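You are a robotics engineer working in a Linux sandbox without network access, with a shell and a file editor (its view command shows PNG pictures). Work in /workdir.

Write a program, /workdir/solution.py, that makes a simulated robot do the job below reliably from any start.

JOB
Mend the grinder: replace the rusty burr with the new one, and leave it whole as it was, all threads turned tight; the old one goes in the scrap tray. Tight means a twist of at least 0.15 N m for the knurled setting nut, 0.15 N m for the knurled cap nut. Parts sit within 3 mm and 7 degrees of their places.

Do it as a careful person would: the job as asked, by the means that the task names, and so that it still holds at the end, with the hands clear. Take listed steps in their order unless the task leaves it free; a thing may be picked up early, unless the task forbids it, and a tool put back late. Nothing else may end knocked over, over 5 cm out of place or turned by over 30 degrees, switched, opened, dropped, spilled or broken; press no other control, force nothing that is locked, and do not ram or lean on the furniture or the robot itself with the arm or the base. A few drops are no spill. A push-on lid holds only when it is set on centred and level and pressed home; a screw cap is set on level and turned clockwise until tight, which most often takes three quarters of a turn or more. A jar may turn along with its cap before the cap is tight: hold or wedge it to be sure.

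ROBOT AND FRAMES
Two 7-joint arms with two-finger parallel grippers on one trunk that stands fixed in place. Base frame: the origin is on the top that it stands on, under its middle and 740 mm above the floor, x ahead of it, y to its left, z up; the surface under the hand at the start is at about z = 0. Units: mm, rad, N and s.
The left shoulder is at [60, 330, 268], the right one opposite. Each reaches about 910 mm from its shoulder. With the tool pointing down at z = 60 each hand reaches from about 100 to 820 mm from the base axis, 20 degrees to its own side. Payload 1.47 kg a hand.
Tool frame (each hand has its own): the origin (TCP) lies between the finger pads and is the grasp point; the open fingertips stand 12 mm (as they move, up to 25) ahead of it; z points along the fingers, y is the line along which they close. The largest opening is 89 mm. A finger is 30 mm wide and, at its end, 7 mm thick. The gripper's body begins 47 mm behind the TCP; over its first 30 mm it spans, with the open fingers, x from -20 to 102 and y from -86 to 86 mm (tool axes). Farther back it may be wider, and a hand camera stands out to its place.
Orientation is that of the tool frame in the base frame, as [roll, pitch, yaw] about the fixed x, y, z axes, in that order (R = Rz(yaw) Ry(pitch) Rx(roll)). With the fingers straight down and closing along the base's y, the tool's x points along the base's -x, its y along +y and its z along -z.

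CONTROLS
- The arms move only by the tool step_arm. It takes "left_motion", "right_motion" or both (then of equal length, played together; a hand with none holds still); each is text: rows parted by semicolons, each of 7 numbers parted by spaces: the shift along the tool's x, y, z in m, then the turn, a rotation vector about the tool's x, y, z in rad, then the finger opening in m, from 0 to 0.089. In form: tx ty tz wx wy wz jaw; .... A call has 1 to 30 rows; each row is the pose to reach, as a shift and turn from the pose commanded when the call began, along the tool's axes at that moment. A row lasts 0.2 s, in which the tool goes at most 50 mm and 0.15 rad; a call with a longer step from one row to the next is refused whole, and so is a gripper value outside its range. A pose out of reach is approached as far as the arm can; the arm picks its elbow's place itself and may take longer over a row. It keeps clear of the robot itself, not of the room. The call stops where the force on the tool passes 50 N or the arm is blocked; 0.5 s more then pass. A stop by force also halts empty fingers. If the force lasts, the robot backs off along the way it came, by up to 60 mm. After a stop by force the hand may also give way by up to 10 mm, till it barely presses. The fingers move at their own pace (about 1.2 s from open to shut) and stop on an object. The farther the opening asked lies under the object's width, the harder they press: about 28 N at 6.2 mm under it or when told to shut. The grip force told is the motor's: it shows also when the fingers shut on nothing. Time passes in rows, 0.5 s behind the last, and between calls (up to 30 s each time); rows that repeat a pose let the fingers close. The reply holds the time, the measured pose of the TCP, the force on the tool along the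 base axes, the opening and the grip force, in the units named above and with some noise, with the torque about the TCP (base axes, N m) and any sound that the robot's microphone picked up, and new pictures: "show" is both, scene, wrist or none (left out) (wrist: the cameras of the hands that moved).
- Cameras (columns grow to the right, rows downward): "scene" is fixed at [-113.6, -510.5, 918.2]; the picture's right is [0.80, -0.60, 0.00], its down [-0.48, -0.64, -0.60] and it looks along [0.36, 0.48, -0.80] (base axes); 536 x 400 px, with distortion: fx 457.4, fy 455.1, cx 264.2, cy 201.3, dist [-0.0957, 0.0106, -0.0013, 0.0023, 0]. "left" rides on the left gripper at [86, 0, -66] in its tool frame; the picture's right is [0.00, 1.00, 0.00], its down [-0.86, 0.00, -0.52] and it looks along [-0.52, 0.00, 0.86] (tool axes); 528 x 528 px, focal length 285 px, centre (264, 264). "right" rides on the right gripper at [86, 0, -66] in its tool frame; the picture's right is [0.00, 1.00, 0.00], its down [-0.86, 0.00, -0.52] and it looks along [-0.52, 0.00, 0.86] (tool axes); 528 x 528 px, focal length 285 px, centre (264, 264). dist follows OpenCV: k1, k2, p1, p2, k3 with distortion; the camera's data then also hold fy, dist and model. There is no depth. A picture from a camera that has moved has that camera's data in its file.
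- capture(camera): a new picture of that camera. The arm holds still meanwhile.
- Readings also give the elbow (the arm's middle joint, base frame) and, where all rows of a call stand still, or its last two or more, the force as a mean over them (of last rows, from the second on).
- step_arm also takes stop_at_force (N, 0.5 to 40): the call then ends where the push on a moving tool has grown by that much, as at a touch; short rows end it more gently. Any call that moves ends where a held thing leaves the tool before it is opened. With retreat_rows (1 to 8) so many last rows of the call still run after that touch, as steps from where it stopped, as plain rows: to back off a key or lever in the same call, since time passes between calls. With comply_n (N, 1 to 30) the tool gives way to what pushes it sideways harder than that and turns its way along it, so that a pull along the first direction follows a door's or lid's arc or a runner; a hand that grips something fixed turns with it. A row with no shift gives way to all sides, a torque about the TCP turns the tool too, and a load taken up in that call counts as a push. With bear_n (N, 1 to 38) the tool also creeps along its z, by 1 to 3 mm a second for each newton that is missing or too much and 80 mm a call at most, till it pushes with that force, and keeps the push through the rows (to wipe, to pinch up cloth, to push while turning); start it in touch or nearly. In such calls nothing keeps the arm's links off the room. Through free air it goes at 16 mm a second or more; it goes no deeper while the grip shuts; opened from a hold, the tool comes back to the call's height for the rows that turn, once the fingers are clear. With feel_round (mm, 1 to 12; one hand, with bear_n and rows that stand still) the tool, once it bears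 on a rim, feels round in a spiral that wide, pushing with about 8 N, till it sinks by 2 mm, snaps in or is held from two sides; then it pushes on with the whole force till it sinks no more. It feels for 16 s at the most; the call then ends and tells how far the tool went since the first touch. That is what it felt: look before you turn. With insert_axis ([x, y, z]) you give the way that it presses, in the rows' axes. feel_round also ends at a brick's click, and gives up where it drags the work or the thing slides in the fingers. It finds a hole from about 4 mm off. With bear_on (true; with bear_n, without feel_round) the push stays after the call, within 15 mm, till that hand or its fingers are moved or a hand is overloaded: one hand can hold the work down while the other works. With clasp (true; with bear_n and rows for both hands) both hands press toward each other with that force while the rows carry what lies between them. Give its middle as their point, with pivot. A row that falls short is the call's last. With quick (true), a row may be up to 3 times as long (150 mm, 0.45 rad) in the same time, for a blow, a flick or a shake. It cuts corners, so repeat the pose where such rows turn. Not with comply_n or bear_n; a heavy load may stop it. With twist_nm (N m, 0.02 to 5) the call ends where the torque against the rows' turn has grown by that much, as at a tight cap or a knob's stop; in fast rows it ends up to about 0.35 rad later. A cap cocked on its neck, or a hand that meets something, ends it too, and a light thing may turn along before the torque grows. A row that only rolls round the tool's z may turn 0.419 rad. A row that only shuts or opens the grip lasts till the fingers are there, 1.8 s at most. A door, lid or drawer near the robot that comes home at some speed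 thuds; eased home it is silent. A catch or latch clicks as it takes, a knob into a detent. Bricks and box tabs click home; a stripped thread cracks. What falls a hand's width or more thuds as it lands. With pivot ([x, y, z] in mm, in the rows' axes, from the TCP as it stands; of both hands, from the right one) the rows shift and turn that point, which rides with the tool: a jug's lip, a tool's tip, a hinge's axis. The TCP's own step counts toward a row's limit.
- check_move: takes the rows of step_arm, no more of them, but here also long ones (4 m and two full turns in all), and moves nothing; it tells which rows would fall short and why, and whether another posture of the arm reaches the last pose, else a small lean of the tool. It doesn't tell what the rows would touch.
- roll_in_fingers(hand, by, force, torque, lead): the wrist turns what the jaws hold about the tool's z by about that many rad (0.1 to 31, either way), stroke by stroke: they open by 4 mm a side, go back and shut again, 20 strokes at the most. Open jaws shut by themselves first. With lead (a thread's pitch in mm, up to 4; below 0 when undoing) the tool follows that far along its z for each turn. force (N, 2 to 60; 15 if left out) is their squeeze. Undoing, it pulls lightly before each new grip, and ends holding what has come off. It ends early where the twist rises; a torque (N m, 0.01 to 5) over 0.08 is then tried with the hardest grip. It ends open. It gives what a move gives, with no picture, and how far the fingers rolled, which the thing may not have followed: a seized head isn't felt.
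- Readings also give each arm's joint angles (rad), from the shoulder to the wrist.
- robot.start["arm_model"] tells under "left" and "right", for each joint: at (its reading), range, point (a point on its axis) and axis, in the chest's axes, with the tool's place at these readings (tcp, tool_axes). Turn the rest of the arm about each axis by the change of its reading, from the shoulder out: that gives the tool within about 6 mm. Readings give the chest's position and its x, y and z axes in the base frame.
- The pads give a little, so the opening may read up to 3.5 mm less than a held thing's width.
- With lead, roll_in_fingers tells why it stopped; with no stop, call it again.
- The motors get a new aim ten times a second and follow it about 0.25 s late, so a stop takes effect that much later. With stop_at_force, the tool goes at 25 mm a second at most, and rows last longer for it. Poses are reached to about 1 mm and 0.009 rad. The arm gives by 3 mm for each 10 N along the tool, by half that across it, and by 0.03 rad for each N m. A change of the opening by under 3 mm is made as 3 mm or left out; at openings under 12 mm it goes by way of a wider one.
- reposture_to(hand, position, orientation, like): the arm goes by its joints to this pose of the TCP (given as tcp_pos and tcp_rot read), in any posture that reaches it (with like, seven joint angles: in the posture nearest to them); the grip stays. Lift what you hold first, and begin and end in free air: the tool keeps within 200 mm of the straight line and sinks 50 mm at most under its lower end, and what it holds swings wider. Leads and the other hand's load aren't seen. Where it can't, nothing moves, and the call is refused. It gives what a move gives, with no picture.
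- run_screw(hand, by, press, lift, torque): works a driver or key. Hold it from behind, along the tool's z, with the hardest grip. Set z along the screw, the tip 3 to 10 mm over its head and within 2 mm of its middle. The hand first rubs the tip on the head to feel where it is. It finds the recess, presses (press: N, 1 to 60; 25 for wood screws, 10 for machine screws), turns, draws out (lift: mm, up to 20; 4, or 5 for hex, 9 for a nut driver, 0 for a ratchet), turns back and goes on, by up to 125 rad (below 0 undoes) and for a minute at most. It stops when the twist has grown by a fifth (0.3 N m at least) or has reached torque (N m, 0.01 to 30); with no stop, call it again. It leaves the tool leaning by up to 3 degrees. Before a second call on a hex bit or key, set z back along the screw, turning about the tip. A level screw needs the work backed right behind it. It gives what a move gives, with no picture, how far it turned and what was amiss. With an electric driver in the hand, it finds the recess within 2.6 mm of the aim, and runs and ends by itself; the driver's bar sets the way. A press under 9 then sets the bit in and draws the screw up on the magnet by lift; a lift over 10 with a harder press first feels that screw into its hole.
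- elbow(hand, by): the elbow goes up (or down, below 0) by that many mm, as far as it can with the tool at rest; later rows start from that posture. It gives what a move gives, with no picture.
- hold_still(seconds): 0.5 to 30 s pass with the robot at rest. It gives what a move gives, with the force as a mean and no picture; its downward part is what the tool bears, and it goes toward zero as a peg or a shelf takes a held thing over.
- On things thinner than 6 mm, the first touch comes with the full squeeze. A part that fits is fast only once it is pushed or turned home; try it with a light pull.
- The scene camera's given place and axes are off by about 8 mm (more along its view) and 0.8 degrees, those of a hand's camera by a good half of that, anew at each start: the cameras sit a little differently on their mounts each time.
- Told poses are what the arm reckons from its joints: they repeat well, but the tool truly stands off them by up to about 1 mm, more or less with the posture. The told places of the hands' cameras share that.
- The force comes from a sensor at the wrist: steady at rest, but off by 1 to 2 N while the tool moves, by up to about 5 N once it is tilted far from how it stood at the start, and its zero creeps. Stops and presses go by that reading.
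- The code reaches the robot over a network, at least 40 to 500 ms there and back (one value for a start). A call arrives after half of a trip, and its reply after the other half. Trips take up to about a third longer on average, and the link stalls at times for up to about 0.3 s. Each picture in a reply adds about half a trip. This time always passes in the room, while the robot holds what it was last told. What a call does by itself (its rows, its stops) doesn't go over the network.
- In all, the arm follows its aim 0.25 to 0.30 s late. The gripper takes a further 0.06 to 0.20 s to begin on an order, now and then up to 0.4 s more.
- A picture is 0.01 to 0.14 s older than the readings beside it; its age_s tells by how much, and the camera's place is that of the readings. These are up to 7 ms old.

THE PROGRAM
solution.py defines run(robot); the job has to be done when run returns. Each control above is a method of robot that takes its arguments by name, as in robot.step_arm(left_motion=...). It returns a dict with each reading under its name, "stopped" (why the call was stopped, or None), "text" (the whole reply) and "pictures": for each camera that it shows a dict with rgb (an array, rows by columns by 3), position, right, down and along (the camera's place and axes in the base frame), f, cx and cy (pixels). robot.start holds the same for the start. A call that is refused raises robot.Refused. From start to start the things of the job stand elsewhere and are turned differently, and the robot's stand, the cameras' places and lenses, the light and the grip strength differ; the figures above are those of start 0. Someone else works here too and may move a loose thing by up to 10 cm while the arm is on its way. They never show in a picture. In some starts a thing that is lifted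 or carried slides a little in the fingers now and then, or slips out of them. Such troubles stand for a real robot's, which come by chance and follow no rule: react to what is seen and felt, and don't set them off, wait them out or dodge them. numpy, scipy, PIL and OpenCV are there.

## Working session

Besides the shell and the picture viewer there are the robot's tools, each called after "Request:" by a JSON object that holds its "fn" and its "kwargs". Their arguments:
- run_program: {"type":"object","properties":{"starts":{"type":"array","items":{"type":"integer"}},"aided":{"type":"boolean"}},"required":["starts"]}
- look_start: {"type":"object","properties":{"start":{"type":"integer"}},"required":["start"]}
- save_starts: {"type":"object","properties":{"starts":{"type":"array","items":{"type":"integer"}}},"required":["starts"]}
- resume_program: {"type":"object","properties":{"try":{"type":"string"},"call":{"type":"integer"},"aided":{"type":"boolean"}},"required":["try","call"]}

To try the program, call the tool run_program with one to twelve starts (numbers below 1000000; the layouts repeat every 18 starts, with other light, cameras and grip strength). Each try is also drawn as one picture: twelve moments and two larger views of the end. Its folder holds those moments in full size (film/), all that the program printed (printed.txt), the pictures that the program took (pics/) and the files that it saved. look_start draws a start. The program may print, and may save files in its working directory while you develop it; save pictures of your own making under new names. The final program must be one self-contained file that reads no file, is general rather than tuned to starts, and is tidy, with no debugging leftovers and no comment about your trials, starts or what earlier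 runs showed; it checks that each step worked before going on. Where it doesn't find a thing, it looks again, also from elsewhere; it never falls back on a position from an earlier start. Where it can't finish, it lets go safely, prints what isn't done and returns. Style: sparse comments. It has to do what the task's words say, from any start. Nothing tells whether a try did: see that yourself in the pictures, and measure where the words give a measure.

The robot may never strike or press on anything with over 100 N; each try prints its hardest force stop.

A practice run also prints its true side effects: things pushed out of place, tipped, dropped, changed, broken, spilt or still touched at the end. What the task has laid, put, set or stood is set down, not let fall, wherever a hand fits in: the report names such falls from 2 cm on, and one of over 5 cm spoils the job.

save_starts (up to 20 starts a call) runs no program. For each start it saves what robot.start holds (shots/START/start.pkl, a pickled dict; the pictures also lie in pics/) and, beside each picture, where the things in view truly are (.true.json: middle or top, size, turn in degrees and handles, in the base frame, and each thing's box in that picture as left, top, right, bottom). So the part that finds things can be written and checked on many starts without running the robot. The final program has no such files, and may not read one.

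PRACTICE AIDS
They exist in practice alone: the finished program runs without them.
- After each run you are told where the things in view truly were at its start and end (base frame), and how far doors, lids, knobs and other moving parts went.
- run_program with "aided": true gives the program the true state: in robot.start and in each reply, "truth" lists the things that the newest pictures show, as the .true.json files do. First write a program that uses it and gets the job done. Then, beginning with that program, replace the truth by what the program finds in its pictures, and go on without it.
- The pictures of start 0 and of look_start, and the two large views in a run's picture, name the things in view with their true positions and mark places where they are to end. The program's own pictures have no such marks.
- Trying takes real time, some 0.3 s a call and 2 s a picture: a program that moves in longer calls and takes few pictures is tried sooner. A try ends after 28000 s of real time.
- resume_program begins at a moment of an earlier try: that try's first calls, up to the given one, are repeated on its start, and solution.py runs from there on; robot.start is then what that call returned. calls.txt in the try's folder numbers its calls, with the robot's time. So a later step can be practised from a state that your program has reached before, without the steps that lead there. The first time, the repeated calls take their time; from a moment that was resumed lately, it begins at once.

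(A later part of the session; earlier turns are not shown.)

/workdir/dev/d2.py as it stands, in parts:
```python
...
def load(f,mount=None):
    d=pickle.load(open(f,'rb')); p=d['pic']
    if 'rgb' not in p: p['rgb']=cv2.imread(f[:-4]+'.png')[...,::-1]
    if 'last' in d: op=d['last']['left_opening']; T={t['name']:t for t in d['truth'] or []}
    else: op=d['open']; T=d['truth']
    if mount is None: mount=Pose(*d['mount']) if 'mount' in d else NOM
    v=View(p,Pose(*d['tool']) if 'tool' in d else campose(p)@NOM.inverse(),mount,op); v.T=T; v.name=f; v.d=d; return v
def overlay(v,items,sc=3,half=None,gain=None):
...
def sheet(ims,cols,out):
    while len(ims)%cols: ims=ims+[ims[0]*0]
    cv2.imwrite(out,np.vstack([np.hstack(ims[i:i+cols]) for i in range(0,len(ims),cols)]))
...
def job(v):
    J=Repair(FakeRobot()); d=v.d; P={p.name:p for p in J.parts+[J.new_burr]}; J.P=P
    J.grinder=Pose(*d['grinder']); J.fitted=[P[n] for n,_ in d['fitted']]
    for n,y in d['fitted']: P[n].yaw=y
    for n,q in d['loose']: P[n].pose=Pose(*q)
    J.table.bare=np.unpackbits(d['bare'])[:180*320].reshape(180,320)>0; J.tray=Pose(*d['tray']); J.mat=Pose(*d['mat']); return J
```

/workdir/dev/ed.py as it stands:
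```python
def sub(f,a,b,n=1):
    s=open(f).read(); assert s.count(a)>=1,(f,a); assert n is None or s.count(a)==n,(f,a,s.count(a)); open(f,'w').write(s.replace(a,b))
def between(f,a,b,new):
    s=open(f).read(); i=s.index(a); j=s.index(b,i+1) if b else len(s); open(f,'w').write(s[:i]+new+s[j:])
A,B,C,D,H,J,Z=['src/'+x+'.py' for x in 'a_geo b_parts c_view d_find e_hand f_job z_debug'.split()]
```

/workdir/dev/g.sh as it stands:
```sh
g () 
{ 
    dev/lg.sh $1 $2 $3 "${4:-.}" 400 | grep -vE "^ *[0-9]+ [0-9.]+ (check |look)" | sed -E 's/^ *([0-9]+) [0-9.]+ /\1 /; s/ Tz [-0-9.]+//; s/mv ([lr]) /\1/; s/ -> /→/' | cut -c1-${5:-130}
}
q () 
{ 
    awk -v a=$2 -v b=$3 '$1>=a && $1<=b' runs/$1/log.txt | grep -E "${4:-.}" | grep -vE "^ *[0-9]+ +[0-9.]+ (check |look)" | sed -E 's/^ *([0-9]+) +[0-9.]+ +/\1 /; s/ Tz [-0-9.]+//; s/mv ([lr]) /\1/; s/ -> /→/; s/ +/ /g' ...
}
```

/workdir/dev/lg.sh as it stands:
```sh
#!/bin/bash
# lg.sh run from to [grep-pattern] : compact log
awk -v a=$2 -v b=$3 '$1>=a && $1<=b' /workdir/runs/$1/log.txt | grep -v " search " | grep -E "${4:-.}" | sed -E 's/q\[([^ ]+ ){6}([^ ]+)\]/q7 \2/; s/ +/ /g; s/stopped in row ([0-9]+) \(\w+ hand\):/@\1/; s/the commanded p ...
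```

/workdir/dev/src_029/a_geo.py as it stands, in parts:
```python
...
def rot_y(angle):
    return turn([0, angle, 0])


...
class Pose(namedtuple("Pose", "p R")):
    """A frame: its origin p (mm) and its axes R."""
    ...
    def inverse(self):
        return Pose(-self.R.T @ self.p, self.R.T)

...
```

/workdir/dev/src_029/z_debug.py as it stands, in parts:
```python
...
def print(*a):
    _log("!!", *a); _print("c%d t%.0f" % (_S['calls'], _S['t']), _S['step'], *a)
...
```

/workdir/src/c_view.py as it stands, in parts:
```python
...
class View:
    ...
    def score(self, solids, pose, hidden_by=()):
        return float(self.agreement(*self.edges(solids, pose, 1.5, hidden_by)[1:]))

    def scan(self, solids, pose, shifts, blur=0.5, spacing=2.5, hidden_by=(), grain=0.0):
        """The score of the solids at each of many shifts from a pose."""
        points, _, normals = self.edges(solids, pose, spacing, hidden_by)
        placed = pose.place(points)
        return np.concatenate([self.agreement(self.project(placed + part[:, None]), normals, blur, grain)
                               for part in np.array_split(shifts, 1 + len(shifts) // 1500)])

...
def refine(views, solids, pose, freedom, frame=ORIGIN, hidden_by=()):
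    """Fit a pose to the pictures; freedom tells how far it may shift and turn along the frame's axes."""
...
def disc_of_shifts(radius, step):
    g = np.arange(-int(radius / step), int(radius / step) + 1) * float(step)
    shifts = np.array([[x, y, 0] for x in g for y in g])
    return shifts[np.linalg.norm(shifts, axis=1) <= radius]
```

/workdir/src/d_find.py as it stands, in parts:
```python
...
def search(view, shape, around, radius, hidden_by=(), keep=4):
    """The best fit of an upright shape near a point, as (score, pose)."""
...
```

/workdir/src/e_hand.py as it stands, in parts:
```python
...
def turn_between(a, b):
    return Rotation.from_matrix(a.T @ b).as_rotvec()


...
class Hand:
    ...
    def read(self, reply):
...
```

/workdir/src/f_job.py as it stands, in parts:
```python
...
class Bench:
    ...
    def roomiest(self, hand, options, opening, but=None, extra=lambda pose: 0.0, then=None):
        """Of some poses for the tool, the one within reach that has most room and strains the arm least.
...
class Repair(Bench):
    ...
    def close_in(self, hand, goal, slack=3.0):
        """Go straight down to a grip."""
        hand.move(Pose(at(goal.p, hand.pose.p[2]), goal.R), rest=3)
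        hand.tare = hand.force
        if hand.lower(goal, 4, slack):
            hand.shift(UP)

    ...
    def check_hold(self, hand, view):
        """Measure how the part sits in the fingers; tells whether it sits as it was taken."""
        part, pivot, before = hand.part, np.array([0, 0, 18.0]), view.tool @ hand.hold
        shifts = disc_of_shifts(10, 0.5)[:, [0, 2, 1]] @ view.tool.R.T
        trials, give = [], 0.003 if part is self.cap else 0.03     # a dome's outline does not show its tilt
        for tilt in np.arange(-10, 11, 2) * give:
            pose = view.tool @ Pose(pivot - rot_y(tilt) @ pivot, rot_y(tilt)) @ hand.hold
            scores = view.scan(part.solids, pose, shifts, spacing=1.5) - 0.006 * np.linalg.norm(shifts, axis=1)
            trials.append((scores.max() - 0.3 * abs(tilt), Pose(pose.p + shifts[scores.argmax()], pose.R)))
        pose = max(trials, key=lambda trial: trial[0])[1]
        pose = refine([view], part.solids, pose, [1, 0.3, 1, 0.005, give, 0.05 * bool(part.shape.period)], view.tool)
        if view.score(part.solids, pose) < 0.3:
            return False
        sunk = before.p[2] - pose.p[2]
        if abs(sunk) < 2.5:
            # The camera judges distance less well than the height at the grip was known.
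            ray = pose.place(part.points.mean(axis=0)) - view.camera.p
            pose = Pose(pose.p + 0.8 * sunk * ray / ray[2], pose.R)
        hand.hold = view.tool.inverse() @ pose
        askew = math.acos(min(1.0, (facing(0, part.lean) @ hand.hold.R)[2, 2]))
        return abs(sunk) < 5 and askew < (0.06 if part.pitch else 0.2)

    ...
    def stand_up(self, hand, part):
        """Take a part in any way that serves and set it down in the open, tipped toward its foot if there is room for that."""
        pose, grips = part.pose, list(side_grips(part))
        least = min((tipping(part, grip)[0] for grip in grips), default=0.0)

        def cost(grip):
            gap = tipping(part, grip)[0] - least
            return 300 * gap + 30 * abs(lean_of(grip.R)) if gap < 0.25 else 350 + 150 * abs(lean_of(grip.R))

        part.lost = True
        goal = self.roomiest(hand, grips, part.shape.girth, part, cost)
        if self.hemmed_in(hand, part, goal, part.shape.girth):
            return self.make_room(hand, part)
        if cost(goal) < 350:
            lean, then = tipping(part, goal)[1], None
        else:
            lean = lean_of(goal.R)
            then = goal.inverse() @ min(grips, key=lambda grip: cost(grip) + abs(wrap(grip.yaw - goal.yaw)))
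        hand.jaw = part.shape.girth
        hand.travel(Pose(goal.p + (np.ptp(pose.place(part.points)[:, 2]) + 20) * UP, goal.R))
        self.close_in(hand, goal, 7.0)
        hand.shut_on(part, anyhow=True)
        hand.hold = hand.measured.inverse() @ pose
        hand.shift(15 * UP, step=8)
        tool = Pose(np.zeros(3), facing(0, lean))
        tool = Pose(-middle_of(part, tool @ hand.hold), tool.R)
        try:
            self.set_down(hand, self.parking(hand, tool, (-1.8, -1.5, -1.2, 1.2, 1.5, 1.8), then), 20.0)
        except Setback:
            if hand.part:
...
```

```bash
cd /workdir; python3 - <<'E'
exec(open('dev/ed.py').read())
sub(J,'''        part.lost = True
        goal = self.roomiest(hand, grips, part.shape.girth, part, cost)
''','''        try:
            goal = self.roomiest(hand, grips, part.shape.girth, part, cost)
        except OutOfReach:
            part.lost = True
            raise
''')
sub(J,'''UP, goal.R))
        self.close_in(hand, goal, 7.0)''','''UP, goal.R))
        part.lost = True
        self.close_in(hand, goal, 7.0)''')
E
source dev/g.sh; echo S46; q 030_start46 258 290 . 150; echo S51; q 030_start51 245 292 . 150 | cut -c1-170 | sed -E 's/q\[[^]]*\]//'; echo S54; q 030_start54 228 256 "hold|spot|!!|==" 150
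```

```text
S46
258 elbow left [0.131, -0.414, 0.415, 2.396, 0.183, 1.136, 1.344] 
258 == put_on hopper
258 == pick_up hopper
259 roomiest left n12 [ 150.3 -100.4 77.4] tw 0.0 lean -0.0
259 best_grip left hopper tw 0.0 lean -0.00 crowd 0
260 l1 [-0. -0. -0.3] 0.00→[356.0, 128.1, 232.4] q[0.13 -0.41 0.41 2.40 0.18 1.14 1.34] F [0.1 0.3 0.3] o 44.1 
261 l6 [0. 0. 0.] 2.27→[356.2, 128.4, 232.4] q[0.50 -0.38 0.08 2.40 0.04 1.12 -0.80] F [0.4 0. 0.2] o 44.1 
262 l10 [181.2 248.5 0.8] -0.00→[149.7, -100.5, 232.1] q[0.74 -0.12 0.60 2.14 0.08 1.10 -0.06] F [0.1 0.1 0.2] o 44.1 
263 l20 [ 0. -0.1 95.7] 0.00→[150.7, -100.4, 136.4] q[0.74 0.03 0.62 2.29 -0.02 0.82 0.02] F [0.4 0.1 0.2] o 44.1 
264 l4 [-0. 0.1 14.3] 0.00→[150.7, -100.4, 121.5] q[0.74 0.07 0.62 2.31 -0.05 0.78 0.04] F [-0.1 0.2 0.4] o 43.5 
265 search r14 0.81 [ 150.4 -100.6 -0.1] y101.9 t0.0
265 spot hopper True [ 150.4 -100.6 0. ] y-78.1 t0.0 
266 l4 [0.1 0. 0. ] 0.00→[150.7, -100.6, 121.7] q[0.75 0.07 0.62 2.30 -0.06 0.79 0.05] F [0.4 0.2 0.2] o 35.7 
267 l10 [ 0. 0.1 44.7] 0.00→[150.9, -100.0, 77.5] q[0.77 0.18 0.59 2.34 -0.17 0.67 0.13] F [0.4 0.3 0.1] o 35.7 
268 l3 [0. 0. 0.] 0.00→[151.0, -99.9, 77.5] q[0.76 0.18 0.60 2.34 -0.16 0.65 0.12] F [0.4 0.5 0.2] o 0.0 
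269 l3 [0. 0. 0.] 0.00→[151.0, -99.9, 77.5] q[0.76 0.18 0.60 2.34 -0.16 0.65 0.12] F [0.5 0.5 0.2] o 36.0 
269 !! the fingers did not close on the hopper
269 == back_off 
270 l3 [0. 0. 0.] 0.00→[151.0, -99.9, 77.5] q[0.76 0.18 0.60 2.35 -0.16 0.65 0.12] F [0.4 0.5 0.2] o 45.9 
271 l20 [ 0. 0. -96.9] 0.00→[150.7, -100.8, 174.8] q[0.73 -0.04 0.62 2.24 0.03 0.93 -0.02] F [ 0.1 0.3 -0.1] o 45.9 
272 l12 [ -0.1 0. -58.1] 0.00→[150.7, -100.2, 232.8] q[0.73 -0.12 0.61 2.14 0.08 1.10 -0.06] F [0.1 0.3 0. ] o 45.9 
272 == put_on hopper
272 == pick_up hopper
273 roomiest left n12 [ 150.4 -100.6 77.4] tw 0.0 lean -0.0
273 best_grip left hopper tw 0.0 lean -0.00 crowd 0
274 l20 [ 0.2 0.3 95.8] 0.00→[150.3, -100.7, 136.8] q[0.73 0.03 0.63 2.29 -0.02 0.82 0.02] F [0.3 0.4 0.3] o 42.9 
275 l4 [ 0. 0. 14.4] 0.00→[150.4, -100.9, 122.3] q[0.74 0.07 0.63 2.30 -0.06 0.79 0.05] F [0.1 0.4 0.2] o 42.9 
276 search r14 0.06 [ 150. -115.6 0.5] y90.2 t0.0
276 spot hopper False [ 150.4 -100.6 0. ] y-78.1 t0.0 
276 == locate hopper
277 roomiest left n1 [ 150.4 -100.6 234. ] tw 0.0 lean -0.0
278 l4 [ -0.1 -0.1 -111.6] 0.00→[149.8, -100.7, 233.4] q[0.73 -0.13 0.62 2.14 0.08 1.10 -0.07] F [ 0.4 0.1 -0.1] o 88.8 
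279 guesses n3312 0.78 [199. -32.] t0 | 0.45 [201. -25.] t67 | 0.39 [317. 81.] t69 
279 weigh 0.78 [199. -32. -0.] t0 | 0.44 [201. -25. -5.] t67 | 0.33 [195. -34. -2.] t155
279 == inspect hopper
280 roomiest left n68 [199. -32.4 136.8] tw -0.0 lean -0.0
281 l5 [-56.8 -61.7 1.4] -0.16→[198.6, -32.0, 232.7] q[0.67 -0.31 0.49 2.31 0.16 1.11 -0.14] F [0. 0.2 0.3] o 88.8 
282 l20 [ 0.1 -0.1 95.7] -0.00→[199.7, -32.0, 136.2] q[0.65 -0.16 0.55 2.48 0.11 0.81 -0.09] F [0.1 0.1 0.4] o 88.8 
283 l1 [ 0. 0.1 -0.1] 0.00→[199.8, -32.1, 136.4] q[0.65 -0.16 0.55 2.48 0.11 0.81 -0.09] F [0. 0.2 0.3] o 88.8 
285 roomiest left n68 [199. -32.4 136.8] tw 1.5 lean -0.0
286 l3 [ -0. -0. -95.8] 0.00→[198.7, -32.6, 233.0] q[0.67 -0.32 0.50 2.31 0.16 1.11 -0.14] F [0.4 0.3 0.5] o 88.8 
287 l4 [0. 0. 0.] -1.50→[199.4, -33.0, 232.6] q[0.43 -0.37 0.70 2.30 0.26 1.13 1.28] F [0.1 0.2 0.3] o 88.8 
288 l3 [-0.1 -0.2 0.1] 0.00→[199.3, -33.0, 232.5] q[0.43 -0.36 0.70 2.30 0.26 1.13 1.28] F [0. 0.1 0.1] o 88.8 
289 l20 [ 0. -0.2 95.7] -0.00→[199.3, -31.3, 136.9] q[0.40 -0.20 0.80 2.48 0.20 0.82 1.34] F [0.2 0.3 0.1] o 88.8 
290 l1 [-0.1 0.2 0. ] -0.00→[198.4, -32.7, 137.0] q[0.39 -0.20 0.81 2.47 0.18 0.82 1.36] F [-0.1 0.2 0.3] o 88.8 
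S51
245 search r14 0.66 [ 262. -374.4 6.1] y0.0 t0.0
245 spot new burr True [ 262. -374.4 6. ] y0.0 t0.0 
246 r4 [-2.8 -1.5 1.3] -0.00→[267.9, -383.3, 96.4]  F [-0.2 0.1 -0.3] o 32.8 
247 r11 [19.2 -0. 40.8] -0.00→[267.8, -382.7, 51.2]  F [-0.2 0. -0.2] o 32.8 
248 r3 [0. 0. 0.] 0.00→[267.8, -382.7, 51.3]  F [-0.1 0.1 -0.1] o 20.4 
249 r2 [ -6.4 0. -13.6] 0.00→[267.7, -383.0, 66.3]  F [-0.1 0.2 -1.5] o 20.4 
249 == slip_on new burr
250 roomiest right n21 [ 192.2 -134.6 125.1] tw 0.5 lean 0.4
250 best_grip right new burr tw 0.5 lean 0.44 crowd 1188
251 r20 [-246.7 -68.8 -88.6] -1.64→[222.1, -191.1, 251.3]  F [ 0.1 0. -1.1] o 20.4 
252 r6 [ 18.5 -59.6 -8.7] -0.57→[192.2, -135.7, 251.3]  F [ 0.1 0. -1.1] o 20.4 
253 check_hold new burr True hold [ 8.5 0.1 45.5] 0.31 world [ 191.1 -147.1 206.4] y139.7 t1.0 
253 check_grinder [ 191. -144.7 0. ] y20.4 t0.0 
254 r4 [11.2 -0.2 18.5] 0.00→[192.0, -133.7, 229.9]  F [ 0.2 0.3 -1.4] o 20.4 
255 r20 [25.6 0. 54.3] 0.00→[192.6, -132.7, 225.2]  F [ 0.2 0.3 -1. ] o 20.4 stopped in row 4 (right hand): tou
256 r1 [-1.3 -0. -2.7] 0.00→[192.2, -133.4, 228.7]  F [ 0.2 0. -1.4] o 20.4 
257 r4 [ 0.3 1.5 -0.1] 0.00→[194.2, -133.1, 228.9]  F [ 0. 0. -1.1] o 20.4 
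258 r20 [25.2 0. 53.5] 0.00→[194.2, -133.2, 225.1]  F [-0.1 0. -1.4] o 19.6 stopped in row 4 (right hand): touc
259 r1 [-1.3 -0. -2.7] 0.00→[194.2, -133.3, 228.1]  F [-0.2 0.2 -1.3] o 19.6 
260 r4 [ 0.7 -3. -0.3] 0.00→[191.4, -131.7, 227.8]  F [ 0. 0.2 -1. ] o 19.6 
261 r20 [25.2 0. 53.5] 0.00→[191.3, -131.4, 224.0]  F [ 0.1 0.4 -1.2] o 19.6 stopped in row 4 (right hand): tou
262 r1 [-1.3 -0. -2.7] 0.00→[191.1, -131.8, 226.7]  F [-0.1 0. -1.2] o 19.6 
263 r4 [-2.5 1.6 1.1] 0.00→[192.7, -134.4, 226.4]  F [ 0. 0.3 -1.1] o 19.6 
264 r20 [24.9 0. 52.9] 0.00→[192.1, -136.0, 205.6]  F [ 0.6 -2.6 -0.8] o 19.6 stopped in row 9 (right hand): to
265 r1 [-1.3 -0. -2.7] 0.00→[191.9, -135.5, 207.8]  F [-0.5 -2.4 -1.6] o 19.6 
266 r4 [-0. 0.2 -0. ] 0.00→[192.4, -135.3, 208.3]  F [-0.9 -2.2 -1.3] o 19.6 
267 r20 [25.5 0. 54.2] 0.00→[192.6, -136.0, 204.4]  F [-0.3 -4.3 0.7] o 19.6 stopped in row 4 (right hand): tou
268 r1 [-1.3 -0. -2.7] 0.00→[192.5, -135.6, 206.7]  F [ 0. -2.6 -1.7] o 19.6 
269 r4 [-2. -1.7 0.8] 0.00→[190.8, -135.9, 208.2]  F [ 2.5 1.1 -1.6] o 19.6 
270 r20 [25.2 0. 53.5] 0.00→[191.3, -136.6, 203.0]  F [ 0.4 -0.5 -1.3] o 19.6 stopped in row 4 (right hand): to
271 r1 [-1.3 -0. -2.7] 0.00→[191.1, -136.5, 206.5]  F [ 2.1 1.8 -1.9] o 19.6 
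272 r4 [-0.4 2.2 0.2] 0.00→[192.5, -136.9, 206.7]  F [-0.6 2.6 -1. ] o 19.6 
273 r20 [24.8 0. 52.6] 0.00→[192.8, -137.0, 201.8]  F [0.4 0.1 0.1] o 19.6 stopped in row 4 (right hand): touch
274 r1 [-1.3 -0. -2.7] 0.00→[192.7, -137.0, 204.5]  F [ 0.1 0.4 -1.3] o 19.6 
275 r4 [ 2. -0.6 -1. ] -0.00→[192.3, -136.1, 204.3]  F [-0.1 -1.9 -0.5] o 19.6 
276 r20 [25.2 0. 53.6] 0.00→[192.2, -136.4, 203.3]  F [-0.1 -1. -1.2] o 19.6 stopped in row 3 (right hand): tou
277 r1 [-1.3 -0. -2.7] 0.00→[191.9, -136.3, 205.7]  F [-0.5 -2.9 -1.7] o 19.6 
278 r4 [-3.2 -1.3 1.4] 0.00→[191.3, -137.3, 207.8]  F [ 1.5 3.3 -2. ] o 19.6 
279 r20 [24.9 0. 52.9] 0.00→[190.8, -137.2, 201.5]  F [1.2 0.9 0.1] o 19.6 stopped in row 5 (right hand): touch
280 r1 [-1.3 -0. -2.7] 0.00→[191.1, -137.5, 204.4]  F [ 0.7 4.2 -2.3] o 19.6 
281 r4 [ 2.2 2.6 -0.9] 0.00→[193.3, -136.8, 204.2]  F [-0.5 0.1 -1.1] o 19.6 
282 r20 [25.1 0. 53.4] 0.00→[192.7, -137.3, 201.4]  F [-0.8 -1. 0. ] o 19.6 stopped in row 3 (right hand): touc
283 r1 [-1.3 -0. -2.7] 0.00→[193.3, -136.7, 204.1]  F [-1.8 -1.4 -1.5] o 19.6 
284 r4 [-0.1 -2.6 0. ] 0.00→[190.8, -136.7, 205.0]  F [ 0.8 -0.1 -1. ] o 19.6 
285 r20 [25.1 0. 53.4] 0.00→[191.3, -136.7, 201.6]  F [ 0. -0.7 0.5] o 19.6 stopped in row 3 (right hand): touc
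286 r1 [-1.3 -0. -2.7] 0.00→[190.9, -136.7, 203.9]  F [ 1.6 -0.5 -1.9] o 19.6 
287 r4 [-2.6 1.5 1.2] 0.00→[191.8, -137.4, 204.6]  F [-0.4 3.3 -1.5] o 19.6 
288 r20 [25.2 0. 53.5] 0.00→[191.9, -137.7, 201.7]  F [1.3 1.8 0.6] o 19.2 stopped in row 4 (right hand): touch
289 r1 [-1.3 -0. -2.7] 0.00→[192.6, -138.0, 204.4]  F [ 0.3 4.8 -1.7] o 19.2 
289 !! the new burr did not go over the shaft
289 == back_off 
290 r10 [-19.7 -0. -41.9] 0.00→[192.5, -139.4, 250.8]  F [-0.1 0.2 -1.3] o 19.2 
290 == put_on new burr
291 roomiest right n400 [132.6 -28.6 44.8] tw -0.0 lean 0.4
291 parking new burr [132.6 -28.6 44.8] tw -0.0 crowd 0
291 == stand_on 
292 r6 [ 93. -72.1 -43.8] 0.11→[132.6, -28.5, 250.9]  F [ 0.2 -0.1 -1.1] o 19.2 
S54
231 spot new burr True [ 265.7 -379.3 6. ] y0.0 t0.0 
235 == slip_on new burr
239 check_hold new burr False hold [14.8 -0.2 43.4] 0.44 world [ 173.9 -121.9 205.6] y75.6 t12.1 
239 !! the new burr did not sit well in the fingers
239 == back_off 
240 == put_on new burr
241 == stand_on 
245 check_hold new burr True hold [ 4.3 0.9 50.3] 0.23 world [ 377. -130.3 42.5] y176.1 t10.8 
251 spot new burr True [ 366.1 -114.1 0. ] y0.0 t0.0 
256 == pick_up new burr
```

```bash
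cd /workdir; for d in runs/029_* runs/030_*; do grep -E "check_hold (new|rusty) burr" $d/log.txt | head -4 | sed -E 's/ +/ /g; s/check_hold //; s/world \[[^]]*\] y[-0-9.]+//; s/burr //; s/hold //' | awk '{$2=""; printf "%s |", $0}' | cut -c1-200; echo " ${d: -2}"; done; cat > dev/t38.py <<'E'
exec(open('dev/t14.py').read().split("if __name__")[0])
ims=[]
for run,cs in (('030_start51',(253,)),('030_start54',(239,245)),('030_start52',None),('030_start47',None)):
    L=open(f'runs/{run}/log.txt').read().split('\n')
    for i,l in enumerate(L):
        if 'check_hold new burr' in l and (cs is None or int(l.split()[0]) in cs):
            f=[x for x in L[:i] if ' look ' in x][-1].split()[3]; v=load(f'runs/{run}/{f}.pkl'); J=job(v); part=J.new_burr
            hand=J.hand; hand.part=part; hand.hold=h0=Pose(*v.d['hold']); ok=J.check_hold(hand,v)
            print(run,f,h0.p,hand.hold.p,'%.2f %.2f'%(v.score(part.solids,v.tool@h0),v.score(part.solids,v.tool@hand.hold)))
            ims.append([overlay(v,[(part.solids,v.tool@h)],3,170) for h in (h0,hand.hold)])
sheet([a for a,b in ims]+[b for a,b in ims],len(ims),'v/a.png')
E
python3 dev/t38.py
```

```text
204  rusty True [10. 0.2 45.3] 0.76 t0.6 |240  new True [ 7.4 0.3 45.8] 0.47 t0.3 |
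 38
198  rusty True [ 8.5 0. 46.2] 0.73 t0.2 |234  new True [ 7.7 0.1 46. ] 0.70 t0.2 |
 39
202  rusty True [ 9. 0.4 46.1] 0.64 t0.9 |227  new True [ 8.9 0.3 46.1] 0.74 t0.2 |
 40
213  rusty True [ 9.6 -0.1 45.7] 0.77 t0.3 |237  new True [10.2 -0.2 45.5] 0.65 t0.2 |
 41
212  rusty True [10.1 -0.1 45.1] 0.69 t1.0 |249  new True [ 7.3 0. 46.2] 0.68 t0.4 |
 42
207  rusty True [ 9. 0.4 45.4] 0.72 t0.4 |231  new True [ 9.2 0.1 45.8] 0.70 t0.1 |
 43
203  rusty True [ 9.9 0.1 45. ] 0.72 t0.9 |240  new True [ 8.3 -0.1 45.5] 0.56 t0.5 |
 56
196  rusty True [ 9.2 -0.2 45.2] 0.73 t0.6 |313  new True [ 9.3 -0.2 45. ] 0.74 t0.1 |
 57
661  rusty False [17.4 0.1 36.6] 0.46 t17.3 |701  new False [19. 0.2 40.9] 0.45 t19.2 |707  new False [17. 0.3 42.6] 0.50 t2.3 |728  new False [17.4 0.6 42.1] 0.47 t19.2 |
 58
212  rusty True [10.1 0. 45.4] 0.70 t0.7 |237  new True [10.3 -0.1 45. ] 0.84 t0.4 |
 59
211  rusty True [ 8.8 -0.1 45.8] 0.72 t0.6 |248  new True [11.6 0.4 45.1] 0.59 t3.4 |
 60
205  rusty True [ 8.8 -0.4 44.4] 0.72 t0.2 |229  new True [11.6 -0.3 44.1] 0.52 t2.7 |
 61
211  rusty True [ 9.2 -0.1 45.2] 0.79 t0.3 |246  new True [ 9.7 -0. 44.9] 0.64 t1.1 |
 44
284  rusty True [ 9.4 -0.2 45.2] 0.71 t0.7 |312  new True [ 9.4 -0.2 45.4] 0.76 t0.4 |
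 45
207  rusty True [10.2 0. 45.6] 0.77 t1.0 |231  new True [10. 0.1 45. ] 0.73 t1.0 |
 46
202  rusty True [10. -0.1 45.2] 0.75 t0.4 |226  new True [ 9.7 -0.4 45.9] 0.62 t0.6 |
 47
203  rusty True [ 8.4 0. 45.8] 0.77 t0.4 |228  new True [ 9.5 0.2 45.3] 0.78 t0.6 |
 48
214  rusty True [ 9. 0.1 45.8] 0.72 t0.4 |240  new True [ 9.2 0.4 45.2] 0.77 t0.5 |
 49
201  rusty True [ 9.9 0.1 45.4] 0.74 t0.4 |237  new True [ 9. 0.2 45.1] 0.48 t1.1 |
 50
216  rusty True [ 8.4 -0.2 45.4] 0.75 t0.2 |253  new True [ 8.5 0.1 45.5] 0.31 t1.0 |295  new True [ 8.5 -0.2 42.7] 0.71 t7.2 |319  new True [ 8.5 -0.1 45.5] 0.62 t0.5 |
 51
197  rusty True [ 6.9 0.2 46.5] 0.69 t0.7 |234  new True [ 7.7 0.4 46.1] 0.68 t0.4 |
 52
240  rusty True [ 9.8 0.1 45.4] 0.73 t0.2 |
 53
202  rusty True [ 8.9 -0.3 46.3] 0.75 t0.5 |239  new False [14.8 -0.2 43.4] 0.44 t12.1 |245  new True [ 4.3 0.9 50.3] 0.23 t10.8 |271  new True [ 9.2 -0.2 45.7] 0.68 t0.4 |
 54
210  rusty True [ 9. -0.2 46. ] 0.68 t0.7 |263  new True [ 9.1 -0.1 45.2] 0.62 t0.3 |
 55
030_start51 032_r [10.12  0.   45.3 ] [ 8.52  0.13 45.5 ] 0.32 0.31
030_start54 031_r [ 9.13  0.   45.55] [14.82 -0.25 43.38] 0.51 0.44
030_start54 032_r [14.82 -0.25 43.38] [ 4.32  0.95 50.31] 0.38 0.23
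030_start52 031_r [ 9.09  0.   45.63] [ 7.67  0.45 46.06] 0.54 0.68
030_start47 028_l [ 9.72  0.   45.91] [ 9.66 -0.41 45.91] 0.63 0.62
```

View /workdir/v/a.png

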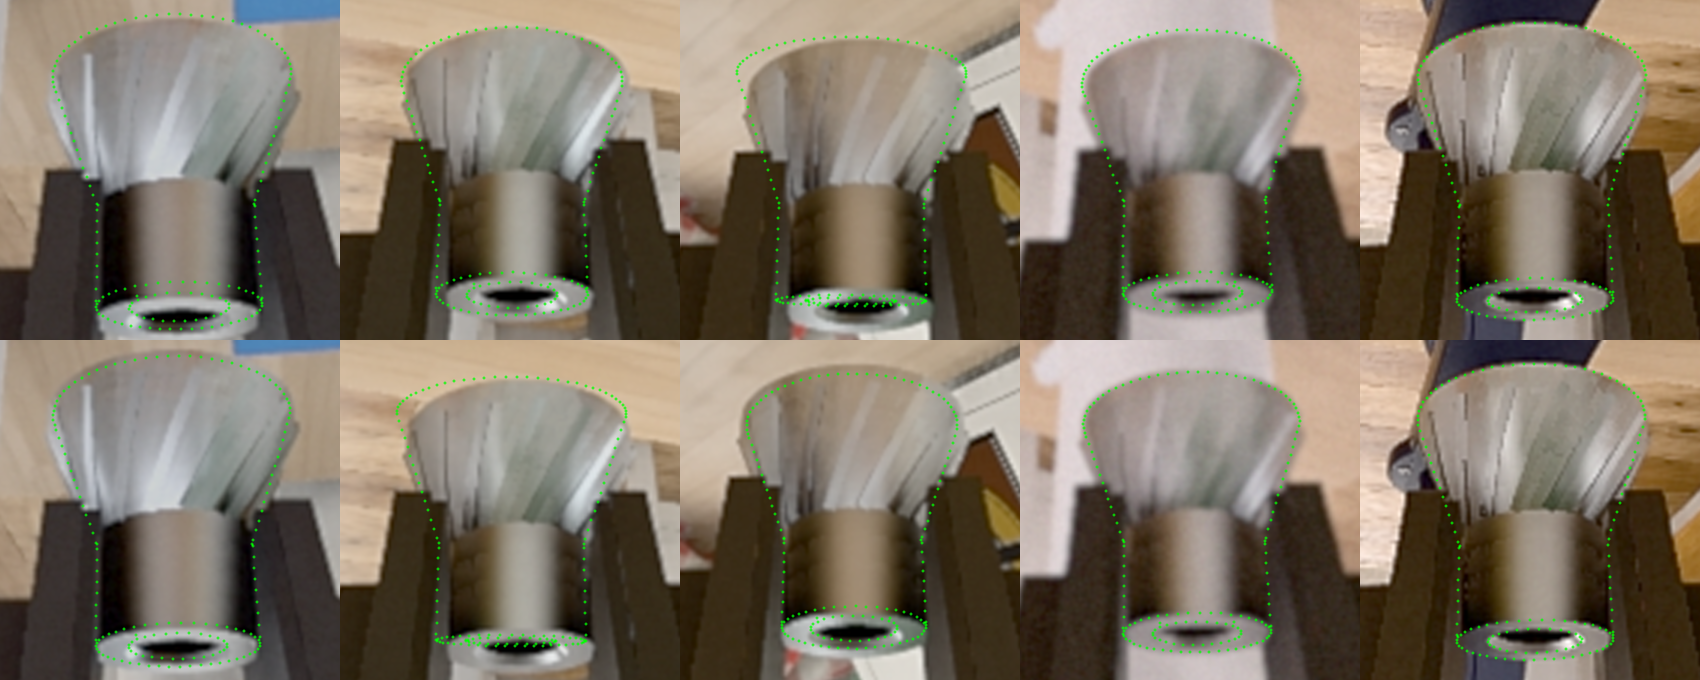

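```bash
cd /workdir; python3 - <<'E'
exec(open('dev/ed.py').read())
sub(J,'''        pose = max(trials, key=lambda trial: trial[0])[1]
        pose = refine([view], part.solids, pose, [1, 0.3, 1, 0.005, give, 0.05 * bool(part.shape.period)], view.tool)
''','''        freedom = [1, 0.3, 1, 0.005, give, 0.05 * bool(part.shape.period)]
        fits = [refine([view], part.solids, start, freedom, view.tool) for start in (before, max(trials, key=lambda t: t[0])[1])]
        pose = max(fits, key=lambda fit: view.score(part.solids, fit) - 0.3 * np.linalg.norm(turn_between(before.R, fit.R)))
''')
E
cat > dev/t39.py <<'E'
exec(open('dev/t14.py').read().split("if __name__")[0])
n=0
for d in sorted(glob.glob('runs/030_*')+glob.glob('runs/029_*'))[int(sys.argv[1])::2]:
    if '58' in d: continue
    L=open(f'{d}/log.txt').read().split('\n')
    for i,l in enumerate(L):
        m=re.search(r'check_hold (.*) (True|False) hold \[(.*?)\] (\S+) world.* t(\S+)',l)
        if m:
            f=[x for x in L[:i] if ' look ' in x][-1].split()[3]; v=load(f'{d}/{f}.pkl'); J=job(v); part=J.P[m[1]]
            hand=J.hand; hand.part=part; hand.hold=h0=Pose(*v.d['hold']); ok=J.check_hold(hand,v); old=np.array(m[3].split(),float); n+=1
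            t=math.degrees((v.tool@hand.hold).tilt)
            if np.linalg.norm(old-hand.hold.p)>0.7 or abs(t-float(m[5]))>1.5 or str(ok)!=m[2]: print(d[5:],f,m[1],'prior',h0.p,'old',m[2],old,m[4],m[5],'new',ok,hand.hold.p,'%.2f t%.1f'%(v.score(part.solids,v.tool@hand.hold),t),flush=True)
print(n)
E
(python3 dev/t39.py 0 > /tmp/o0 2>&1 &  python3 dev/t39.py 1 > /tmp/o1 2>&1; wait); cat /tmp/o0 /tmp/o1
```

```text
029_start56 107_l hopper prior [ 0.55  0.   76.8 ] old True [ 0.7  0.  79.4] 0.61 0.6 new True [-0.56 -0.06 79.48] 0.61 t0.6
029_start60 031_r new burr prior [ 9.72  0.   45.74] old True [11.6  0.4 45.1] 0.59 3.4 new True [ 9.96  0.47 45.59] 0.66 t0.3
030_start46 008_l cap nut prior [-0.18  0.   26.81] old True [ 1.   0.1 27.1] 0.81 1.9 new True [ 0.83  0.1  27.05] 0.81 t0.2
137
029_start61 043_l cap nut prior [ 0.45  0.   27.5 ] old True [-0.1 -0.1 27.4] 0.79 2.2 new True [ 0.15 -0.07 27.34] 0.73 t0.7
141
```

```bash
cd /workdir; cat > dev/t40.py <<'E'
exec(open('dev/t14.py').read().split("if __name__")[0])
v=load('runs/030_start54/031_r.pkl'); J=job(v); part=J.new_burr; h0=Pose(*v.d['hold']); before=v.tool@h0
print(v.score(part.solids,before))
p=refine([v],part.solids,before,[1,0.3,1,0.005,0.03,0],v.tool); print((v.tool.inverse()@p).p,math.degrees(p.tilt),v.score(part.solids,p))
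hand=J.hand; hand.part=part; hand.hold=h0; print(J.check_hold(hand,v),hand.hold.p,v.score(part.solids,v.tool@hand.hold))
pivot=np.array([0,0,18.]); shifts = disc_of_shifts(10, 0.5)[:, [0, 2, 1]] @ v.tool.R.T
for tilt in np.arange(-10,11,2)*0.03:
    pose = v.tool @ Pose(pivot - rot_y(tilt) @ pivot, rot_y(tilt)) @ h0
    s=v.scan(part.solids,pose,shifts,spacing=1.5); i=(s-0.006*np.linalg.norm(shifts,axis=1)).argmax(); q=Pose(pose.p+shifts[i],pose.R)
    r=refine([v],part.solids,q,[1,0.3,1,0.005,0.03,0],v.tool)
    print('%.2f %.2f'%(tilt,s[i]),(v.tool.inverse()@q).p,'->',(v.tool.inverse()@r).p,'t%.1f %.2f'%(math.degrees(r.tilt),v.score(part.solids,r)))
E
python3 dev/t40.py; source dev/g.sh; q 030_start54 225 240 . 150; grep " calibrate " runs/030_start54/log.txt
```

```text
0.5134239109016435
[ 9.9   0.77 45.26] 2.8390944984208066 0.5253718874685763
False [14.82 -0.25 43.38] 0.44000672392267737
-0.30 0.22 [ 3.08 -0.   48.02] -> [ 2.95 -0.2  48.04] t18.0 0.22
-0.24 0.24 [ 3.32 -0.   48.43] -> [ 4.1  -0.02 47.9 ] t13.3 0.25
-0.18 0.30 [ 5.55 -0.   46.74] -> [ 6.16  0.06 46.68] t7.4 0.34
-0.12 0.36 [ 6.26  0.   46.95] -> [ 6.75  0.26 46.33] t6.3 0.36
-0.06 0.44 [ 8.46 -0.   44.55] -> [ 9.9   0.87 43.85] t0.5 0.64
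0.00 0.51 [ 9.13 -0.   45.55] -> [ 9.9   0.77 45.26] t2.8 0.53
0.06 0.57 [10.76  0.   44.45] -> [10.11  0.78 45.09] t3.1 0.53
0.12 0.60 [11.36  0.   45.26] -> [11.75  0.08 44.67] t7.5 0.57
0.18 0.57 [11.41  0.   46.97] -> [11.21  0.04 47.49] t11.2 0.60
0.24 0.65 [13.41  0.   45.59] -> [12.01 -0.22 46.69] t12.1 0.60
0.30 0.57 [14.36  0.   45.12] -> [14.44 -0.62 43.92] t15.4 0.64
225 r18 [ 0.1 -0.1 82.5] -0.00→[261.5, -378.8, 150.1] q[-0.25 -0.96 0.01 2.99 0.01 1.11 -0.00] F [0. 0.2 0. ] o 88.8 
226 search r60 0.59 [ 265.4 -377.7 6. ] y0.0 t0.0
226 spot new burr True [ 265.4 -377.7 6. ] y0.0 t0.0 
226 == pick_up new burr
227 roomiest right n126 [ 271.5 -386.7 51. ] tw -0.7 lean 0.4
227 best_grip right new burr tw -0.8 lean 0.44 crowd 0
228 r10 [ 11.7 5.6 -86.8] 0.73→[271.6, -386.4, 236.5] q[-0.47 -0.56 -0.02 2.51 0.19 1.58 0.45] F [0. 0.2 0.2] o 41.7 
229 r20 [41.4 0.1 87.8] 0.00→[271.5, -386.7, 140.1] q[-0.46 -0.43 -0.02 2.71 0.21 1.26 0.40] F [ 0. -0.3 0.3] o 41.7 
230 r10 [18.6 0. 39.6] -0.00→[271.4, -386.7, 95.6] q[-0.45 -0.32 -0.02 2.77 0.24 1.09 0.37] F [0. 0.1 0.2] o 41.7 
231 search r14 0.73 [ 265.7 -379.3 6.4] y0.0 t0.0
231 spot new burr True [ 265.7 -379.3 6. ] y0.0 t0.0 
232 r4 [ 1.4 0.6 -0.7] -0.00→[272.3, -388.0, 95.8] q[-0.45 -0.31 -0.02 2.76 0.23 1.10 0.36] F [-0.2 -0. 0.3] o 33.6 
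233 r10 [19.1 0.1 40.6] 0.00→[272.2, -388.6, 51.2] q[-0.43 -0.17 -0.02 2.79 0.27 0.92 0.32] F [ 0.2 -0.2 0.3] o 33.6 
234 r3 [0. 0. 0.] 0.00→[272.0, -388.5, 51.1] q[-0.43 -0.17 -0.02 2.79 0.27 0.92 0.31] F [ 0.4 -0. 0.6] o 20.4 
235 r2 [ -6.4 0. -13.6] 0.00→[271.4, -388.1, 65.5] q[-0.44 -0.22 -0.02 2.79 0.25 0.98 0.33] F [ 0.3 -0.1 -0.7] o 20.4 
235 == slip_on new burr
236 roomiest right n21 [ 178.6 -120.6 125.1] tw -0.7 lean 0.4
236 best_grip right new burr tw -0.8 lean 0.44 crowd 1160
237 r20 [-326.7 -73. -50.8] -1.19→[178.7, -119.9, 251.3] q[0.18 -0.58 0.54 2.40 0.39 1.70 0.21] F [ 0. -0.1 -0.7] o 20.4 
238 r1 [0. 0.1 0. ] -0.00→[178.7, -120.4, 251.2] q[0.18 -0.58 0.54 2.40 0.39 1.70 0.21] F [ 0. -0.2 -0.9] o 20.4 
239 check_hold new burr False hold [14.8 -0.2 43.4] 0.44 world [ 173.9 -121.9 205.6] y75.6 t12.1 
239 !! the new burr did not sit well in the fingers
239 == back_off 
240 r1 [-1.8 0. -3.7] 0.00→[179.0, -120.1, 254.9] q[0.18 -0.58 0.54 2.39 0.39 1.71 0.21] F [ 0. 0.3 -0.7] o 20.4 
240 == put_on new burr
  23   54.3 calibrate left mount [ 0.5 -0.2  0.4] [-0.   0.1 -0.2] grinder [ 170.  -125.6    0. ] y64.1 t0.0 
 223  563.9 calibrate right mount [ 5.  -1.  -2.8] [-0.2 -0.2 -0.3] grinder [ 168.3 -124.2    0. ] y63.9 t0.0 
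```

```bash
cd /workdir; python3 - <<'E'
exec(open('dev/ed.py').read())
between(J,"        trials, give = [], 0.003","        if view.score(part.solids, pose) < 0.3:",'''        fits, give = [], 0.003 if part is self.cap else 0.03       # a dome's outline does not show its tilt
        for tilt in np.arange(-10, 11, 2) * give:
            pose = view.tool @ Pose(pivot - rot_y(tilt) @ pivot, rot_y(tilt)) @ hand.hold
            scores = view.scan(part.solids, pose, shifts, spacing=1.5) - 0.006 * np.linalg.norm(shifts, axis=1)
            fits.append(refine([view], part.solids, Pose(pose.p + shifts[scores.argmax()], pose.R),
                               [1, 0.3, 1, 0.005, give, 0.05 * bool(part.shape.period)], view.tool))
        pose = max(fits, key=lambda fit: view.score(part.solids, fit) - 0.6 * np.linalg.norm(turn_between(before.R, fit.R))
                   - 0.006 * np.linalg.norm(fit.p - before.p))
''')
E
time (python3 dev/t39.py 0 > /tmp/o0 2>&1 &  python3 dev/t39.py 1 > /tmp/o1 2>&1; wait); cat /tmp/o0 /tmp/o1
```

```text
029_start42 011_l crank prior [ 0.14  0.   27.61] old True [-1.9  0.  27.3] 0.55 8.4 new True [ 0.52  0.1  24.71] 0.64 t6.6
029_start42 037_l hopper prior [-1.03  0.   77.5 ] old True [-0.3 -0.1 77.5] 0.73 0.1 new True [-1.16 -0.11 77.53] 0.75 t0.8
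029_start60 031_r new burr prior [ 9.72  0.   45.74] old True [11.6  0.4 45.1] 0.59 3.4 new True [ 9.95  0.48 45.59] 0.66 t0.3
030_start52 011_l crank prior [-0.26  0.   27.48] old True [-2.7  0.2 27.2] 0.51 7.9 new True [-1.99  0.24 27.04] 0.54 t7.2
030_start52 017_l hopper prior [ 0.32  0.   77.19] old True [ 1.1 -0.1 77.1] 0.78 0.9 new True [ 0.25 -0.09 77.12] 0.79 t0.2
030_start54 031_r new burr prior [ 9.13  0.   45.55] old False [14.8 -0.2 43.4] 0.44 12.1 new True [ 8.3   0.91 45.67] 0.54 t0.5
137
029_start43 011_l crank prior [ 0.39  0.   27.12] old True [ 0.6  0.2 23.4] 0.75 6.7 new True [-0.02  0.13 23.9 ] 0.75 t7.5
029_start61 008_l cap nut prior [ 0.16  0.   26.98] old True [ 0.8 -0.1 27.1] 0.81 1.9 new True [ 0.49 -0.11 27.16] 0.78 t0.2
029_start61 028_l new burr prior [ 9.75  0.   44.65] old True [11.6 -0.3 44.1] 0.52 2.7 new True [ 9.75 -0.4  44.64] 0.63 t1.6
030_start49 011_l crank prior [ 0.3   0.   27.75] old True [ 0.2  0.3 24.7] 0.68 7.3 new True [ 0.8   0.42 24.25] 0.73 t6.6
141
real	2m33.786s
user	4m43.393s
sys	0m10.355s
```

```bash
cd /workdir && ls && ls dev | head -100 && cat dev/build.sh && wc -l src/*.py
```

```text
__pycache__
dev
pics
runs
shots
solution.py
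src
start0
v
build.sh
cap.py
d2.py
data.py
dims.json
drops.py
ed.py
fits0.pkl
fits1.pkl
fitsn.pkl
g.sh
geo.py
ins.pkl
ins2.pkl
lg.sh
lib0.py
lib1.py
lib2.py
m0.pkl
mont.py
shapes.py
slips.py
src_011
src_012
src_018
src_020
src_025
src_026
src_029
t1.py
t10.py
t11.py
t12.py
t13.py
t14.py
t15.py
t16.py
t17.py
t18.py
t19.py
t2.py
t20.py
t21.py
t22.py
t23.py
t3.py
t30.py
t31.py
t32.py
t33.py
t34.py
t35.py
t36.py
t37.py
t38.py
t39.py
t4.py
t40.py
t5.py
t6.py
t7.py
t8.py
t9.py
tq.py
ups.py
x1.py
x10.py
x11.py
x12.py
x2.py
x3.py
x4.py
x5.py
x6.py
x7.py
x8.py
x9.py
#!/bin/bash
cd /workdir
python3 - "$@" <<'P'
import glob,sys
fs=sorted(glob.glob('src/[a-y]_*.py'))+([] if 'final' in sys.argv else ['src/z_debug.py'])+[a for a in sys.argv[1:] if a.endswith('.py')]
open('solution.py','w').write('\n\n\n'.join(open(f).read().strip('\n') for f in fs)+'\n')
P
python3 -m py_compile solution.py && wc -l solution.py
  202 src/a_geo.py
   97 src/b_parts.py
  163 src/c_view.py
  160 src/d_find.py
  333 src/e_hand.py
  865 src/f_job.py
   73 src/z_debug.py
 1893 total
```

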